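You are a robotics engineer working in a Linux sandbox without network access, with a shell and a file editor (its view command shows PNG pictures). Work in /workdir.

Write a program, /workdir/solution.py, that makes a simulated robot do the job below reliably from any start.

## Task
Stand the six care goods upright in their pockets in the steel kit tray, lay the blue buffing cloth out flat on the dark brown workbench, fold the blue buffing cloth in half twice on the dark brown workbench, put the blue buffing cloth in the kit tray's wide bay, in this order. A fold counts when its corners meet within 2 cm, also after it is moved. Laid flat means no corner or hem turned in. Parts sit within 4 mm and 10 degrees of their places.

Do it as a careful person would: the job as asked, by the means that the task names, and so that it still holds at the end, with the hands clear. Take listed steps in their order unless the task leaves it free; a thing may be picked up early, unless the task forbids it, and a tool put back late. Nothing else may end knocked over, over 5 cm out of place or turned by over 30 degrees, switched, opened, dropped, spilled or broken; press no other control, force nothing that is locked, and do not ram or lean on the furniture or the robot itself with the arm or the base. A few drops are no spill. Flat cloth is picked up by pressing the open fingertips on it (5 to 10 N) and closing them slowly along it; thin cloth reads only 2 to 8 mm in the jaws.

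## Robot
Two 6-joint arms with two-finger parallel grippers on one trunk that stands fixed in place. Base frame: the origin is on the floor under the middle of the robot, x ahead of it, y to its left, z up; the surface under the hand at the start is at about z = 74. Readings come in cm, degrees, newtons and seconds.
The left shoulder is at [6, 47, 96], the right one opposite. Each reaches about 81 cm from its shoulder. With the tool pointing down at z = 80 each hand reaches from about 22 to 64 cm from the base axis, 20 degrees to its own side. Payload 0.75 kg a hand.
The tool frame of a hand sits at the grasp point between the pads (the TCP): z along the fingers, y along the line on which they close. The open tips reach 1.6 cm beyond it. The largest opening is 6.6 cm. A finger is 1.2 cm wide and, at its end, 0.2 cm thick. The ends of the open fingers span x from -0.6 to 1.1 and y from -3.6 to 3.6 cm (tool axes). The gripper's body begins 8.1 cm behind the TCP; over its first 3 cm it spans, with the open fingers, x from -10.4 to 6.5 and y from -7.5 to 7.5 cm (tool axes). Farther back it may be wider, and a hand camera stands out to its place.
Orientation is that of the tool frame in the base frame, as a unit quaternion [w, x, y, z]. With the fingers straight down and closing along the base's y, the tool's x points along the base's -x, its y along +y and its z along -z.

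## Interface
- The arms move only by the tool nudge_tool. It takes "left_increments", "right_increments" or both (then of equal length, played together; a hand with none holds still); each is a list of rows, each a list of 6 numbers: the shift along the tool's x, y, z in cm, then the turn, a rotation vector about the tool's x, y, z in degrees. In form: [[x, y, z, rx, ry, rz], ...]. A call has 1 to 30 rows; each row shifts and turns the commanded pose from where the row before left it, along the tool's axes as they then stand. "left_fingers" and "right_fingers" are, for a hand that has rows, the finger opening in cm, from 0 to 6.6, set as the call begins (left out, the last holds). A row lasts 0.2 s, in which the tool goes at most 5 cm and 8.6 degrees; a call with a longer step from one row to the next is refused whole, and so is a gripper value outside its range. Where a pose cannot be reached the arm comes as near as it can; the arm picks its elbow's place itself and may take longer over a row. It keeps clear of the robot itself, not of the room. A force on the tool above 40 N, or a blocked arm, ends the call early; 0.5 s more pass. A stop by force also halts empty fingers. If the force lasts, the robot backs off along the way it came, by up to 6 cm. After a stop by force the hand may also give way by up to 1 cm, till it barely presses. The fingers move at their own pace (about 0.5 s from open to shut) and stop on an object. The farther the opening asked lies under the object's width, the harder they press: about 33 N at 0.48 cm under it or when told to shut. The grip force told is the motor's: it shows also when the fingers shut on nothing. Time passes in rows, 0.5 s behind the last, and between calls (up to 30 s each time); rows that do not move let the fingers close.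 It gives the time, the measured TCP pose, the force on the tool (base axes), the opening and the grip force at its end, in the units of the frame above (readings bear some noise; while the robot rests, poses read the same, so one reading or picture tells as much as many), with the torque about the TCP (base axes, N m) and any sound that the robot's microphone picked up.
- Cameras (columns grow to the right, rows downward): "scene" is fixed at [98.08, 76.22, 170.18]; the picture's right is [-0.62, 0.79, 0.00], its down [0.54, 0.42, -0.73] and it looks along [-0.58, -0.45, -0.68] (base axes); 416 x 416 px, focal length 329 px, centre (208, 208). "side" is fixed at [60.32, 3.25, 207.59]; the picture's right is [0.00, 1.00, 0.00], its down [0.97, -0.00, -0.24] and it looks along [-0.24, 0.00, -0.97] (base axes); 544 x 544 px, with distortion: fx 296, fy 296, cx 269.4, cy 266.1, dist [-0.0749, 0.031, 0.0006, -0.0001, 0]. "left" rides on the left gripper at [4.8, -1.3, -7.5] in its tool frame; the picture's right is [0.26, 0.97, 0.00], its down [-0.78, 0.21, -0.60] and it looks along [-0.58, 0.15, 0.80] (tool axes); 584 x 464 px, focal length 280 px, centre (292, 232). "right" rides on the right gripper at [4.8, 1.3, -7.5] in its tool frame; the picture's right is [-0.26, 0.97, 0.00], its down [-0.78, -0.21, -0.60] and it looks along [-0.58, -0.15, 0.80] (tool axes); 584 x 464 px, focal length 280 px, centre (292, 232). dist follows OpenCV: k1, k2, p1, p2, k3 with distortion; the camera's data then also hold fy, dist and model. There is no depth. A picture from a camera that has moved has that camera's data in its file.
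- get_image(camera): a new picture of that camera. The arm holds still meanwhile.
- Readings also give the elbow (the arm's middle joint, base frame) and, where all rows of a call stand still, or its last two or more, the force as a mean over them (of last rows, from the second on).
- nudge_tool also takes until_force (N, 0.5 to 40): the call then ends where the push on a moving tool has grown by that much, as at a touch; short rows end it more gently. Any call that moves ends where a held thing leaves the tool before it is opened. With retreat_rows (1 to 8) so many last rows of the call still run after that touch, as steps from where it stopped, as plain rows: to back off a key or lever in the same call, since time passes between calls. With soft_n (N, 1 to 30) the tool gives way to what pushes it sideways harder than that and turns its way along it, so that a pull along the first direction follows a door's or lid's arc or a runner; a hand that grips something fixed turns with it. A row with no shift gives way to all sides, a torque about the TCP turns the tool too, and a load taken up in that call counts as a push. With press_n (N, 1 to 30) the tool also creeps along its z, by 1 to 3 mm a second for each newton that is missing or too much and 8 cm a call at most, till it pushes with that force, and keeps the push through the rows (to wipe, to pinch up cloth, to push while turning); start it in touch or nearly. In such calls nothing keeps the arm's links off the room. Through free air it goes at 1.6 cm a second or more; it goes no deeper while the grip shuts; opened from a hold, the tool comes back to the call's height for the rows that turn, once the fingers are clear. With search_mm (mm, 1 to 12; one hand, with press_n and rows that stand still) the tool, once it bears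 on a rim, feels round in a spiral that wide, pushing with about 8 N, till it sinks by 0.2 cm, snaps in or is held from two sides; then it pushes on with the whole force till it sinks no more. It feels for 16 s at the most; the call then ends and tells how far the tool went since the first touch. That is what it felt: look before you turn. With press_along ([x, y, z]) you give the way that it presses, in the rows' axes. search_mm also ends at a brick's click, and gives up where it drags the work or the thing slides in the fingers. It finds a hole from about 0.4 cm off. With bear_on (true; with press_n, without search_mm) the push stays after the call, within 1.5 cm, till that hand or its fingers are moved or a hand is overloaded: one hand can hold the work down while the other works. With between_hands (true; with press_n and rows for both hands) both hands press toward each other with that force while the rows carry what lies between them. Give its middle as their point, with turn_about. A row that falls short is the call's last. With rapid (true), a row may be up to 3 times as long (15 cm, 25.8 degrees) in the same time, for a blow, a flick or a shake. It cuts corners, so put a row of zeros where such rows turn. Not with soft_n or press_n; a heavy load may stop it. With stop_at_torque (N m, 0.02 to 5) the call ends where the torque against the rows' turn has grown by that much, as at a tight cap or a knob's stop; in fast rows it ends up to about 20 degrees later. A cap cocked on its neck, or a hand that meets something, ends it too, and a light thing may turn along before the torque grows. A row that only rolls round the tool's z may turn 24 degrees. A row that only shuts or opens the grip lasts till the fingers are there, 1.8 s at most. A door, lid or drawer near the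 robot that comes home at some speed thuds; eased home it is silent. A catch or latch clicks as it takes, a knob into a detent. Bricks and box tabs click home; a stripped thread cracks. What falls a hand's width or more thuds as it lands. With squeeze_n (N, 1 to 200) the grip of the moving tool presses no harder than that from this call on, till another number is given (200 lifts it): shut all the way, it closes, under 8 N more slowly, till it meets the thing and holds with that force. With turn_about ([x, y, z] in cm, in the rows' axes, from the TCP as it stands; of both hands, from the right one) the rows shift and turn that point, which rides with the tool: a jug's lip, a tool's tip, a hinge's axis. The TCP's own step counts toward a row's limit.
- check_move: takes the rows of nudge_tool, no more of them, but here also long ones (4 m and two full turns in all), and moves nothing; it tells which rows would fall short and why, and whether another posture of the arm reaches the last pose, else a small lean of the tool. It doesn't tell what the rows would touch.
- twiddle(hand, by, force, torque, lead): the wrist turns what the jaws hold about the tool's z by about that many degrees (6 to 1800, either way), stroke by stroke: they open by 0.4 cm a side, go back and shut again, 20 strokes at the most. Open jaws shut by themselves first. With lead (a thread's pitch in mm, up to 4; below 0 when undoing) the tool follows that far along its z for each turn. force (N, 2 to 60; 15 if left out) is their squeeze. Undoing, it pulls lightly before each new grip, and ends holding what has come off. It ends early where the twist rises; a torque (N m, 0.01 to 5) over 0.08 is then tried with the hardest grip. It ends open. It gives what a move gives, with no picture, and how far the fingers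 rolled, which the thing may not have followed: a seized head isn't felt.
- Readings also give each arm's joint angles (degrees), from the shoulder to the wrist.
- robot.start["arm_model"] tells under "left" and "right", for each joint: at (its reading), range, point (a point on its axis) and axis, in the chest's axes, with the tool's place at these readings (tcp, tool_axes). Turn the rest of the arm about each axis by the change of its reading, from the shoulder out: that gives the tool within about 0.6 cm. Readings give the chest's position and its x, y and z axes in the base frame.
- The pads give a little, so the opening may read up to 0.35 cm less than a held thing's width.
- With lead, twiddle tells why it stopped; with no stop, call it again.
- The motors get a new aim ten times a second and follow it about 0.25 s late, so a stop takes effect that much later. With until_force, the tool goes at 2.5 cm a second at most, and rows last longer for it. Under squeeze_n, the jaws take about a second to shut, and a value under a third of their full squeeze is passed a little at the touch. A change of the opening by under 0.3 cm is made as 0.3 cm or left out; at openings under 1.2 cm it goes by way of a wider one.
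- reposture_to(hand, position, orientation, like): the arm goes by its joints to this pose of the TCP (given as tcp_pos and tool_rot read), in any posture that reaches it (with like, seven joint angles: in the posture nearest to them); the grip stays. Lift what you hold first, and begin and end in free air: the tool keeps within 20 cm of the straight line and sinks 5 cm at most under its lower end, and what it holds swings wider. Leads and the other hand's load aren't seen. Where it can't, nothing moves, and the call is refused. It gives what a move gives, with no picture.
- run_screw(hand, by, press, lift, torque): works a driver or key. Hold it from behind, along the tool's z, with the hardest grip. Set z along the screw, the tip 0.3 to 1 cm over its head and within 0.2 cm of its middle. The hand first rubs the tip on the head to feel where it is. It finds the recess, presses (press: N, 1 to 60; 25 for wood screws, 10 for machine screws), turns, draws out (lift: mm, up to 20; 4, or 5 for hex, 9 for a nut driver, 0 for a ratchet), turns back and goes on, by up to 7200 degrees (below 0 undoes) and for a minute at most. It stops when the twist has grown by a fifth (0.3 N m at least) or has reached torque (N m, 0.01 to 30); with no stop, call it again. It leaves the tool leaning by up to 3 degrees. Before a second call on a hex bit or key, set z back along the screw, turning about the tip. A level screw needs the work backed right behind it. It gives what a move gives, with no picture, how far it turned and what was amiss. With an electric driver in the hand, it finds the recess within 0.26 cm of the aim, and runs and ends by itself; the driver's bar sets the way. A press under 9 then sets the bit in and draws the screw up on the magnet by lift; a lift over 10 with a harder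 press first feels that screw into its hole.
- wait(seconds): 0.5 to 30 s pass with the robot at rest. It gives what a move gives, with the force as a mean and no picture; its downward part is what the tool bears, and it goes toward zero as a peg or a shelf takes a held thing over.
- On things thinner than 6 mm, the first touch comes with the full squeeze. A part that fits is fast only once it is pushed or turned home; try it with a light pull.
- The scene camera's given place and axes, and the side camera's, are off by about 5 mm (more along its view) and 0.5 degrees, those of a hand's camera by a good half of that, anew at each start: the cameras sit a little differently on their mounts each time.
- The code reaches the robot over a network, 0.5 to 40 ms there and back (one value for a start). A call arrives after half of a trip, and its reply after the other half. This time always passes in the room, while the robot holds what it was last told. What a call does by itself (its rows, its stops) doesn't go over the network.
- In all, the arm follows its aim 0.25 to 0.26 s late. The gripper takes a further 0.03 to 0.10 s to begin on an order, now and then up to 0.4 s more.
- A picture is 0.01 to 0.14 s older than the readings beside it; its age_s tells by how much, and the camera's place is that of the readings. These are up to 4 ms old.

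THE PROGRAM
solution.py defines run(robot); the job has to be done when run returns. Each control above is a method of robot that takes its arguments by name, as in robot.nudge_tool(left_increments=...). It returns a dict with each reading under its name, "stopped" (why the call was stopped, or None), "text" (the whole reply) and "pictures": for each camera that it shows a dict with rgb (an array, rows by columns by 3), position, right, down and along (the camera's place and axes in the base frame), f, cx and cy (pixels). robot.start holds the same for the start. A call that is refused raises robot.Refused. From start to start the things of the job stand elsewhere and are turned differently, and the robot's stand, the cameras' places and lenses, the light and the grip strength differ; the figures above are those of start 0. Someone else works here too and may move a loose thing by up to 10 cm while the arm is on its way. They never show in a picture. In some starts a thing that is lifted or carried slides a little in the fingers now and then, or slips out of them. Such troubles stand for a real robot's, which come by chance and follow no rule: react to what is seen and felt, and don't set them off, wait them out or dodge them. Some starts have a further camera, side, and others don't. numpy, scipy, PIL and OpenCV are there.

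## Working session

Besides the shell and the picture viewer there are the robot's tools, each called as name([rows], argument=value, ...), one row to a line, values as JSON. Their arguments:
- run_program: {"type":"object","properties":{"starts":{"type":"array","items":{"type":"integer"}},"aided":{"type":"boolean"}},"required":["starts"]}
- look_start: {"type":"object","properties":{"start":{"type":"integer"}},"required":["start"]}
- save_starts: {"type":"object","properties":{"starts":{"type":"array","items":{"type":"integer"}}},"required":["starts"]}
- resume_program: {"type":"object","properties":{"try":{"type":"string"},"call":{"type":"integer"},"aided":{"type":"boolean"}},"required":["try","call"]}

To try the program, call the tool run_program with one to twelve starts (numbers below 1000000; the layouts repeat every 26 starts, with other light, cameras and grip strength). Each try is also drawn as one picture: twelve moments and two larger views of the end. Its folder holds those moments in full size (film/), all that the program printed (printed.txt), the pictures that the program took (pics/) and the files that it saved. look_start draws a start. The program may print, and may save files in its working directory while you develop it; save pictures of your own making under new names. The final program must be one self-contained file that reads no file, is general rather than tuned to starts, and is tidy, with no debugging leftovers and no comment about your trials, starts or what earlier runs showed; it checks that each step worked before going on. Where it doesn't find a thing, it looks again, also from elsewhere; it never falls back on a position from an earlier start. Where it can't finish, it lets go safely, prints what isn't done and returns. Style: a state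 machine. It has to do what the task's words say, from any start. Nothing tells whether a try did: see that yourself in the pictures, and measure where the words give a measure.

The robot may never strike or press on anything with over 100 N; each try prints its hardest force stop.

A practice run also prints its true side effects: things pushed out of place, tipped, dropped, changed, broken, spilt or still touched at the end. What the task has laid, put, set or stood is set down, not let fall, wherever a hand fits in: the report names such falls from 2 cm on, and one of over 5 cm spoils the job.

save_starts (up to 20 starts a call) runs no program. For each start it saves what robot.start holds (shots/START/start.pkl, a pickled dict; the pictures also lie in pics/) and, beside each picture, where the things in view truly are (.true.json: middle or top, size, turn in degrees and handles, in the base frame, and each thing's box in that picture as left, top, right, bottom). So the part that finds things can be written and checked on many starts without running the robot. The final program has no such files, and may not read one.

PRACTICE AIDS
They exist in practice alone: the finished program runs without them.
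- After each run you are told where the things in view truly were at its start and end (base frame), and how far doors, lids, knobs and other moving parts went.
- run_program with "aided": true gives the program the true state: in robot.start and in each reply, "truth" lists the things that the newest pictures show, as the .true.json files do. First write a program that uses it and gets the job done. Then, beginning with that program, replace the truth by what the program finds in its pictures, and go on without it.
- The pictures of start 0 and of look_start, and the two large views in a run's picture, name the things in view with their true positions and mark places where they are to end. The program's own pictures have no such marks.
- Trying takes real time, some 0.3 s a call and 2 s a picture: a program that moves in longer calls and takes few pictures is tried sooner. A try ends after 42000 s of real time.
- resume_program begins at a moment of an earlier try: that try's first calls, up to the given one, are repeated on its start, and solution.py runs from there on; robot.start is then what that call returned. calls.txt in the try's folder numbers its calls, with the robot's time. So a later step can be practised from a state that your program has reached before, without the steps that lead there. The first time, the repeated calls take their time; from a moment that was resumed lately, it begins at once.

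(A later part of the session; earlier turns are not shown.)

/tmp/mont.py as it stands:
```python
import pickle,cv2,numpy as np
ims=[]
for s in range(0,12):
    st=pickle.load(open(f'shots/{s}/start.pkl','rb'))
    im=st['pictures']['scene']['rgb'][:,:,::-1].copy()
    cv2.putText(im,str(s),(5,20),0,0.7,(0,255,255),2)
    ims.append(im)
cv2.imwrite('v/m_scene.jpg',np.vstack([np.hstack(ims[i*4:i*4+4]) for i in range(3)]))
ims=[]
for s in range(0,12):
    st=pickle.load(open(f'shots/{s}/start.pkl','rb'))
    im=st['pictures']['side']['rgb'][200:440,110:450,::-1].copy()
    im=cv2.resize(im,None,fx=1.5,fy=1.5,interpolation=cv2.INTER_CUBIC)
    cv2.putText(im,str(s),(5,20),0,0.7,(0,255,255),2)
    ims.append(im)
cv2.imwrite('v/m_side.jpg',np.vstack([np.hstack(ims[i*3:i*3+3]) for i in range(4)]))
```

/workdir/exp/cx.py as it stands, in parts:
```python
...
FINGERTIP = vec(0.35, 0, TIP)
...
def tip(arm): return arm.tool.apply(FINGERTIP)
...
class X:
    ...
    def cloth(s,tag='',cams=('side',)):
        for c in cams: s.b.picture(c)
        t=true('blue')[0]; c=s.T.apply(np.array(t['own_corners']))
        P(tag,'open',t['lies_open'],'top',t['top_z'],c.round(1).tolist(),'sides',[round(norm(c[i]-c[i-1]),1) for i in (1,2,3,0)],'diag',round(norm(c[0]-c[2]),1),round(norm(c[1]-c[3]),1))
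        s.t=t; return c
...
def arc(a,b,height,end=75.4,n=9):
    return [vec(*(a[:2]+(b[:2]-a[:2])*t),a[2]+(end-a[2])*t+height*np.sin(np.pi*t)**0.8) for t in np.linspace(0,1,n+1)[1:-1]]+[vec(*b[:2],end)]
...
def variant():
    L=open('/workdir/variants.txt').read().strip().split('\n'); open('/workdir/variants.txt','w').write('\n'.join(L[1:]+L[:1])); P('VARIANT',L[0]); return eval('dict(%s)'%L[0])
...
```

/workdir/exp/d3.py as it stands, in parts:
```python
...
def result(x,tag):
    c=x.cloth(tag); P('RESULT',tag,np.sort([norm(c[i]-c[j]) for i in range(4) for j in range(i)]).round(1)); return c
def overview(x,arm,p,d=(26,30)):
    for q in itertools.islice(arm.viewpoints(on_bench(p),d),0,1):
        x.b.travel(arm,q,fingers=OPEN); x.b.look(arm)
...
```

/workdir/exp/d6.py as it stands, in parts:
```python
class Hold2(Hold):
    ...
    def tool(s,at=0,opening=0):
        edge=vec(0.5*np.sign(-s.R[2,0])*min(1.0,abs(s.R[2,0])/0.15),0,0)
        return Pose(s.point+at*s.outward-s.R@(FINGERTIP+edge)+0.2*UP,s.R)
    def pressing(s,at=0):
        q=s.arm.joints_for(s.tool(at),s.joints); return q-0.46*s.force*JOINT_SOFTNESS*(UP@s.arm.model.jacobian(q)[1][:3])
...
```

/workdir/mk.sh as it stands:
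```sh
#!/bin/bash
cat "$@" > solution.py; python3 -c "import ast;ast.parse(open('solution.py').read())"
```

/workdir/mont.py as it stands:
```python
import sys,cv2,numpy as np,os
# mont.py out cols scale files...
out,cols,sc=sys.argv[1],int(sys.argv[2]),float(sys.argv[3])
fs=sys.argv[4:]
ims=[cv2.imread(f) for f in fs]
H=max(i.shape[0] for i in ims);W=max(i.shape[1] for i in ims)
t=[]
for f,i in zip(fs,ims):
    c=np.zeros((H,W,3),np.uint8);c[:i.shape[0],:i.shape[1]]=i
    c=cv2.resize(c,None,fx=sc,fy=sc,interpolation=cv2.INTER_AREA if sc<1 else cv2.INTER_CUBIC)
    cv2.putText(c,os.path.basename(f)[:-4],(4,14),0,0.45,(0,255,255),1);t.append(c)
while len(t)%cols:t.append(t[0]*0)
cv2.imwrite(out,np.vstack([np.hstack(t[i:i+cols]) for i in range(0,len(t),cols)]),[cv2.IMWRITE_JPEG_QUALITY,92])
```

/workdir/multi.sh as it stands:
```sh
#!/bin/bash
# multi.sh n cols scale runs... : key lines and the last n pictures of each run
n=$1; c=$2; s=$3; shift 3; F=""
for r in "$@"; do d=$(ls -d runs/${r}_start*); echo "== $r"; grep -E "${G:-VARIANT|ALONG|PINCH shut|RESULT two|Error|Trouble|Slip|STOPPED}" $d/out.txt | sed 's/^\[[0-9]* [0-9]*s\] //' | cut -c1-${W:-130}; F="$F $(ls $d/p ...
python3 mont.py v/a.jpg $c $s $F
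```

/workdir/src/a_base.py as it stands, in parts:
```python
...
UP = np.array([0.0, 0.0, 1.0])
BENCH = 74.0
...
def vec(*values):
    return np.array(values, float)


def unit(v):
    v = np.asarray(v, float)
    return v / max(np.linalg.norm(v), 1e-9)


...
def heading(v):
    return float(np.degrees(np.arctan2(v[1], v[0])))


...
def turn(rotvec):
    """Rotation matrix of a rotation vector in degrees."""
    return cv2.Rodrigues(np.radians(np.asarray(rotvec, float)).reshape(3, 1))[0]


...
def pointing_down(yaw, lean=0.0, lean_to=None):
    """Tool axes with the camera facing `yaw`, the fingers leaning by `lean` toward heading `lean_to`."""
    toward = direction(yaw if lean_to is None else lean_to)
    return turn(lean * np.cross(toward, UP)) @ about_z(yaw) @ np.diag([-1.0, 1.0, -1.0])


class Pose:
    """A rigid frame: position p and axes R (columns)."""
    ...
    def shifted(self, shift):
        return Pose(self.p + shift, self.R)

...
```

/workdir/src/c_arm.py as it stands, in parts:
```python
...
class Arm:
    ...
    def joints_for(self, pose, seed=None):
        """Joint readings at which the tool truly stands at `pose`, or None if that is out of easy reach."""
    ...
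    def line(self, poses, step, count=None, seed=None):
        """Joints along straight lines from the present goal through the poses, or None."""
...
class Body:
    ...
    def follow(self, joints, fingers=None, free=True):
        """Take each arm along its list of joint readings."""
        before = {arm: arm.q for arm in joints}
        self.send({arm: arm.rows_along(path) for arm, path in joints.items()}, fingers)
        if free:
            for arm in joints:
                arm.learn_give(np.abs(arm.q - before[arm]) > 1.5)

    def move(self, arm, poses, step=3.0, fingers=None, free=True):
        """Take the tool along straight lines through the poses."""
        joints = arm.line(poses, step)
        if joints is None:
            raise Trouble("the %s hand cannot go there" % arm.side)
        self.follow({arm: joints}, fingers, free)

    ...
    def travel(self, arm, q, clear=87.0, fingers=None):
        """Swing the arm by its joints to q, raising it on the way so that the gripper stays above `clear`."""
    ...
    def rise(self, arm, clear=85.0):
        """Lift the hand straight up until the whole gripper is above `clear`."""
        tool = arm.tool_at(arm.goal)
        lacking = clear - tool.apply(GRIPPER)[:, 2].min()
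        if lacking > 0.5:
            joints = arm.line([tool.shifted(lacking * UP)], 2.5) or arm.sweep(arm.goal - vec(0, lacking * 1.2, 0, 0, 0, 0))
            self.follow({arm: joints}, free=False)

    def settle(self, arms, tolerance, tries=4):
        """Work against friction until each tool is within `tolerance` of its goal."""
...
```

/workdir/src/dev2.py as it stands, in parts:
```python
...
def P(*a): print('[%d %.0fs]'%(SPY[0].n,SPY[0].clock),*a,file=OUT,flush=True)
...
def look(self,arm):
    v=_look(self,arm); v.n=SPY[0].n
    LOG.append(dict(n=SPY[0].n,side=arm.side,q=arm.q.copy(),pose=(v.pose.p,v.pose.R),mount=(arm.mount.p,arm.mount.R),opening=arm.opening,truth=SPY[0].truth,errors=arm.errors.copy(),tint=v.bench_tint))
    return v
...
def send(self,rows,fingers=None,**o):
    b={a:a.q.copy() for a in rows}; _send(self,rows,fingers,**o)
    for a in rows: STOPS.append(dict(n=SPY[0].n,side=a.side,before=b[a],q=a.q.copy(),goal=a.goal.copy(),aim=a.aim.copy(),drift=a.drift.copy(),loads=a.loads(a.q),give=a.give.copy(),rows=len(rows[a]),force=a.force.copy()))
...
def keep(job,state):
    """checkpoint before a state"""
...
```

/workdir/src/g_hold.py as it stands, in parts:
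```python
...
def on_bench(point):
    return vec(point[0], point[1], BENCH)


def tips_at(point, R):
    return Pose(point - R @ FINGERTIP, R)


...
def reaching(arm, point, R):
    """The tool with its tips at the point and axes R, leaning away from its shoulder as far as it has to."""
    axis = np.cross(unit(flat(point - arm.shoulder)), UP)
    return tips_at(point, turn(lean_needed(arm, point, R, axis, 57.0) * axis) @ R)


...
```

```bash
cd /workdir; ls runs | tail -2; G='VARIANT|ALONG|PINCH|RESULT two|Error|Trouble|Slip|STOPPED' ./multi.sh 6 3 0.65 090 091
```

```text
090_start1
091_start1
== 090
VARIANT peek=1,inset=4,clamp=3,sq=20
PINCH gathered [ 4.6  5.3 -5.7 -4.3] 78.4
PINCH shut 0.41 20.7 [ 5.3  7.3 -4.1 -2.7] 78.1
ALONG hang [-0.8 -1.5 -0.2  1.2] across [2.  3.7 4.8 4.2] z [3.  4.8 2.8 0.2] max 5.4
ALONG down [14.5 12.3 15.5 17.9] across [3.4 6.3 7.6 6.4] z [0.1 0.3 0.4 0.4] max 5.6
RESULT two [2.8 3.4 3.6 4.4 4.6 5.6]
ALONG [-0.6 -2.7  0.4  2.9] ACROSS [-2.5  0.4  1.7  0.4] top 76.8
== 091
VARIANT peek=1,inset=4,clamp=2,pitch=40,high=1.8,sq=200,lay=dict(run=28,roll=25,roll0=25,shape=1.5,low=1.8)
PINCH gathered [ 5.3  5.3 -5.8 -5.5] 77.8
PINCH shut 0.49 32.4 [ 7.6  7.7 -6.  -5.1] 77.9
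ALONG hang [-2.2 -2.3  0.4 -0.3] across [4.2 4.3 5.4 4.1] z [5.4 5.6 3.9 1.3] max 4.7
    raise Trouble("the %s hand cannot go there" % arm.side)
<run_path>.Trouble: the right hand cannot go there
```

View /workdir/v/a.jpg

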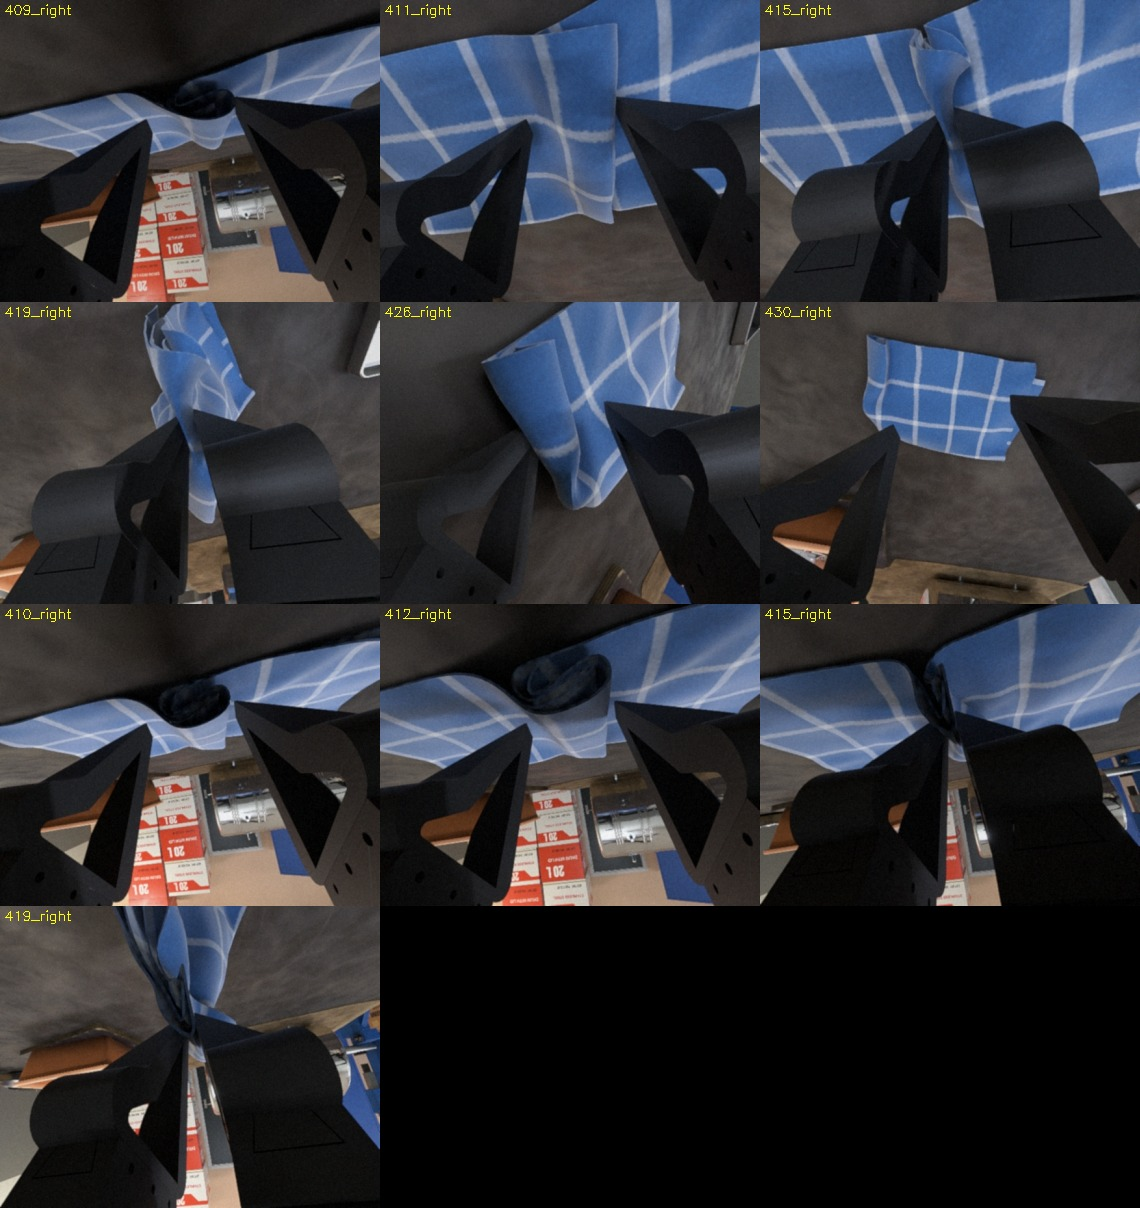

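```bash
cd /workdir
cat > exp/h3.py <<'E'
BASE='/workdir/runs/089_start1/ck_347.pkl'; CALL=347
def rolled(R0,d,r): return turn(r*np.cross(UP,d))@R0
def lower_tip(p,R,o):
    return Pose(p-R@(FINGERTIP+vec(0,-np.sign(R[2,1])*o/2,0)),R)
def rel(x,tag,O,v,u):
    c=x.cloth(tag); P('ALONG',tag,((c-O)@v).round(1),'across',((c-O)@u).round(1),'z',(c[:,2]-BENCH).round(1),'top',x.t['top_z']); return c
def face_grip(x,a,hem,v,u,k):
    b=x.b; still={a:[[0.0]*6]}; d=-v
    h=Hold2(a,hem+k.get('inside',1.3)*v,heading(v),None,0,6.6,k.get('F',5))
    b.rise(a,80); b.travel(a,a.joints_for(h.tool().shifted(4*UP),h.joints),78,6.6)
    b.move(a,[h.tool().shifted(1.2*UP)],2.5); b.settle([a],0.2)
    for i,o1 in enumerate(k.get('os',(3.3,))):
        if i: b.send(still,6.6)
        b.follow({a:list(np.linspace(a.goal,h.pressing(),5)[1:])},free=False); b.send(still,o1,squeeze_n=200); rel(x,'stroke',hem,v,u)
        b.move(a,[h.tool().shifted(1.0*UP)],1.0,o1+0.5,free=False)
    b.move(a,[tips_at(hem-3*v+3*UP,pointing_down(heading(v),25))],2.0,6.6,free=False); b.look(a); rel(x,'arch',hem,v,u)
    R0=pointing_down(heading(v)-90); R1=rolled(R0,d,k.get('roll',50)); o=k.get('o',4.0); deep=k.get('deep',2.0); up=k.get('up',0.9)
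    b.move(a,[tips_at(hem-3*v+5*UP,R0),lower_tip(hem-2*v+1.5*UP,R1,o),lower_tip(hem-1*v+0.6*UP,R1,o)],2.5,o); b.settle([a],0.2); b.look(a)
    b.move(a,[lower_tip(hem+1*v+0.6*UP,R1,o),lower_tip(hem+deep*v+up*UP,R1,o)],0.7); b.look(a); rel(x,'in',hem,v,u)
    b.follow({a:a.line([lower_tip(hem+deep*v+(up+0.3)*UP,R1,0)],1,3)},0.0,free=False); b.look(a); rel(x,'shut %.2f'%a.opening,hem,v,u)
    return R0
def experiment(job):
    x=X(job); L,R=x.L,x.R; b=x.b; k=variant(); still={R:[[0.0]*6]}
    c=x.cloth('strip')+vec(0,0.3,0); A,B=on_bench((c[0]+c[1])/2),on_bench((c[2]+c[3])/2); v=unit(B-A); u=-np.cross(v,UP); inset=k.get('inset',7.5); hem=A-inset*u; deep=k.get('deep',2.0)
    R0=face_grip(x,R,hem,v,u,k); pose=lambda p,r:reaching(R,p,rolled(R0,-v,r))
    G=hem-26*v+3*u; b.move(R,[pose(hem+4*UP,50),pose(G+8*UP,45)],2.5,free=False); b.look(R)
    c=rel(x,'dragged',tip(R),v,u)+vec(0,0.3,0); B=on_bench((c[2]+c[3])/2); v2=unit(B-on_bench(tip(R)+inset*u)); u2=-np.cross(v2,UP); T=B-inset*u2; F=T-19.35*v2; r=19.35-deep-k.get('slack',0.8); end=k.get('end',-35)
    if k.get('stop'): return
    way=[pose(F+r*(-np.cos(t)*v2+np.sin(t)*UP)+k.get('low',0.3)*UP,np.clip(90-np.degrees(t),end,45)) for t in np.radians(np.linspace(35,173,12))]
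    b.move(R,way[:5],2.0,free=False); b.look(R); rel(x,'mid',T,v2,u2); b.move(R,way[5:],2.0,free=False); rel(x,'down',T,v2,u2); b.look(R)
    b.send(still,3.0,squeeze_n=200); e=way[-1]; b.move(R,[e.shifted(3*v+1*UP),e.shifted(4*v+10*UP)],1.5,free=False)
    rel(x,'free',T,v2,u2); result(x,'two'); overview(x,R,T-9*v,(26,30,34)); keep(job,'quarter')
E
cat > variants.txt <<'E'
os=(3.3,)
E
./mk.sh src/[a-h]_*.py src/dev2.py exp/cx.py exp/d3.py exp/d6.py exp/d8.py exp/h3.py
```

```text
(no output)
```

resume_program(try="089_start1", call=347, aided=true)

```text
start 1: the program ran to its end; ended at 500 s after 35 calls; force stops 0; side effects: none; picture: runs/092_start1/film.png
truly, at the start (base frame, cm): steel kit tray middle [37.1, 32.0, 75.4], turned -91.0 degrees; polish bottle middle [59.5, 35.2, 78.4], turned -171.0 degrees; wax jar middle [62.9, 8.6, 76.0], turned -174.0 degrees; buffing bar middle [72.6, 32.4, 77.1], turned -46.0 degrees; buffing bar middle [60.2, 19.6, 77.1], turned 83.0 degrees; scouring block middle [75.7, 38.5, 76.3], turned 22.0 degrees; hand brush middle [60.2, 27.6, 76.5], turned -128.0 degrees; blue buffing cloth middle [47.2, -7.3, 76.7], its own corners [[48.4, -13.6, 74.2], [57.3, -13.3, 74.1], [50.3, -12.5, 79.3], [38.9, 1.7, 74.1]], 17% lying open; dark brown workbench top [60.0, -30.5, 74.0], turned -90.0 degrees; kit tray's wide bay top [37.0, 28.5, 74.4], turned -91.0 degrees
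truly, at the end (base frame, cm): steel kit tray middle [37.2, 31.9, 75.4], turned -92.0 degrees; polish bottle middle [28.0, 41.8, 78.8], turned -169.0 degrees; wax jar middle [33.4, 41.6, 76.4], turned -125.0 degrees; buffing bar middle [38.8, 43.3, 77.5], turned -92.0 degrees; buffing bar middle [38.7, 39.5, 77.5], turned 89.0 degrees; scouring block middle [42.9, 41.4, 76.7], turned 88.0 degrees; hand brush middle [47.3, 41.2, 76.9], turned -92.0 degrees; blue buffing cloth middle [42.4, -23.8, 74.5], its own corners [[36.4, -14.5, 74.7], [37.1, -13.6, 74.8], [35.1, -14.6, 74.2], [35.7, -14.5, 74.1]], 27% lying open; dark brown workbench top [60.0, -30.5, 74.0], turned -90.0 degrees; kit tray's wide bay top [37.1, 28.4, 74.4], turned -92.0 degrees; washer middle [70.8, -34.7, 76.0], turned -90.0 degrees; sleeve nut middle [72.8, -32.5, 76.3], turned 36.0 degrees; washer middle [73.0, -36.3, 76.8], turned -90.0 degrees; sleeve nut middle [74.6, -31.7, 76.4], turned -83.0 degrees; wide washer middle [72.2, -39.5, 76.6], turned -88.0 degrees; washer middle [71.2, -42.3, 76.0], turned -90.0 degrees
```

```bash
cd /workdir && G='VARIANT|ALONG|PINCH|RESULT two|Error|Trouble|Slip|STOPPED' ./multi.sh 8 4 0.55 092
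```

```text
== 092
VARIANT os=(3.3,)
ALONG stroke [-0.5 -0.4 38.8 38.9] across [5.4 5.8 8.2 7.5] z [0.3 0.2 0.8 0.1] top 75.7
ALONG arch [-0.5 -0.4 38.8 38.9] across [6.4 6.9 8.2 7.5] z [0.2 0.1 0.8 0.1] top 75.7
ALONG in [-0.5 -0.4 38.8 38.9] across [6.1 6.7 8.2 7.5] z [0.2 0.1 0.8 0.1] top 76.4
ALONG shut 0.24 [-0.5 -0.4 38.8 38.9] across [6.4 7.2 8.2 7.5] z [0.4 0.1 0.8 0.1] top 76.4
ALONG dragged [-3.6 -3.7 34.8 34.9] across [4.  4.3 7.4 6.7] z [4.9 4.3 0.8 0.1] top 83.4
ALONG mid [-25.3 -25.1  -0.4  -0.2] across [4.1 4.2 7.8 7.1] z [17.6 16.   0.8  0.1] top 92.7
ALONG down [-0.2  0.6 -0.4 -0.2] across [5.7 5.9 7.8 7.2] z [1.  0.9 0.4 0.1] top 78.4
ALONG free [-0.2  0.7 -0.4 -0.2] across [6.5 5.9 7.8 7.2] z [0.7 0.8 0.2 0.1] top 76.4
RESULT two [0.6 0.9 1.1 1.4 1.8 2.3]
```

View /workdir/v/a.jpg

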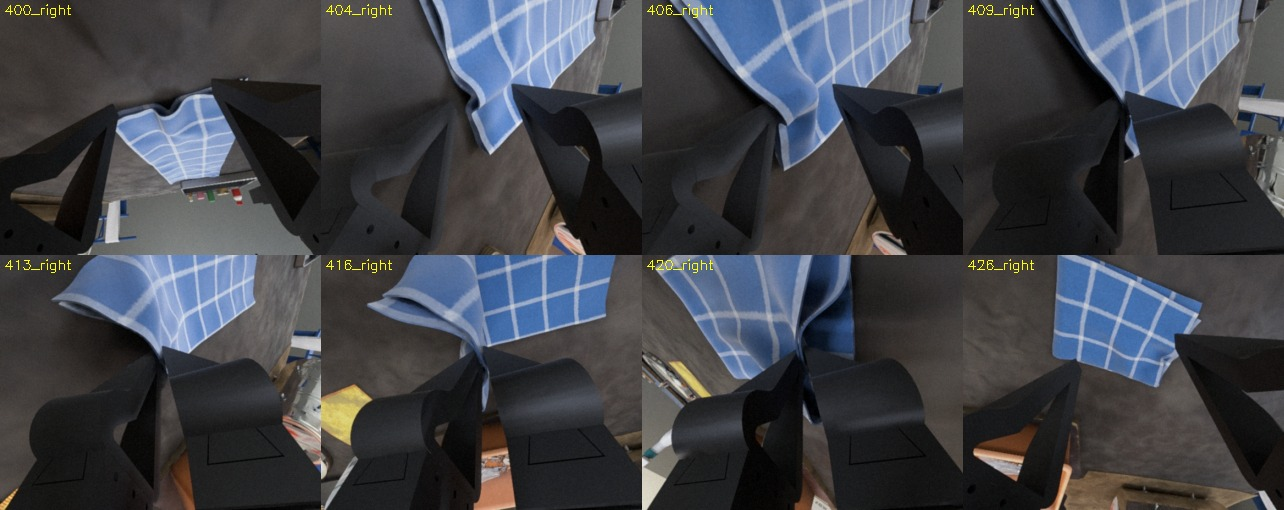

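```bash
cd /workdir && ls && wc -l src/*.py exp/*.py && cat mk.sh
```

```text
an.py
bak
ck
exp
fit1.pkl
fit1.py
fit2.pkl
fit2.py
fit3.py
fit4.py
lay.py
look.sh
mk.sh
mkstate.py
mont.py
multi.sh
off.py
pdiag.py
pics
plan_test.py
runs
shots
show.sh
sidecrop.py
sm.sh
solution.py
src
start0
t.py
t1.py
t2.py
two.py
v
variants.txt
z.py
   181 src/a_base.py
   192 src/b_cam.py
   367 src/c_arm.py
   289 src/d_tray.py
    36 src/dev.py
    86 src/dev2.py
   224 src/e_goods.py
   315 src/f_plan.py
   219 src/g_hold.py
   382 src/h_job.py
    19 exp/c1.py
    10 exp/c2.py
    25 exp/c3.py
    50 exp/c4.py
    24 exp/c5.py
    84 exp/c6.py
    60 exp/c7.py
    38 exp/c8.py
    62 exp/c9.py
   178 exp/cx.py
    25 exp/d1.py
    55 exp/d2.py
    45 exp/d3.py
    18 exp/d4.py
    34 exp/d5.py
    51 exp/d6.py
    33 exp/d7.py
    23 exp/d8.py
    26 exp/d9.py
    31 exp/e2.py
    29 exp/e3.py
    34 exp/e4.py
    22 exp/e5.py
    49 exp/e6.py
    36 exp/e7.py
    37 exp/e8.py
    37 exp/e9.py
    41 exp/f1.py
    14 exp/f2.py
     9 exp/f3.py
    20 exp/f4.py
    22 exp/f5.py
    13 exp/f6.py
    26 exp/f7.py
    24 exp/f8.py
    22 exp/f9.py
     1 exp/g1.py
    12 exp/h1.py
    23 exp/h2.py
    32 exp/h3.py
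    20 exp/k1.py
  3705 total
#!/bin/bash
cat "$@" > solution.py; python3 -c "import ast;ast.parse(open('solution.py').read())"
```

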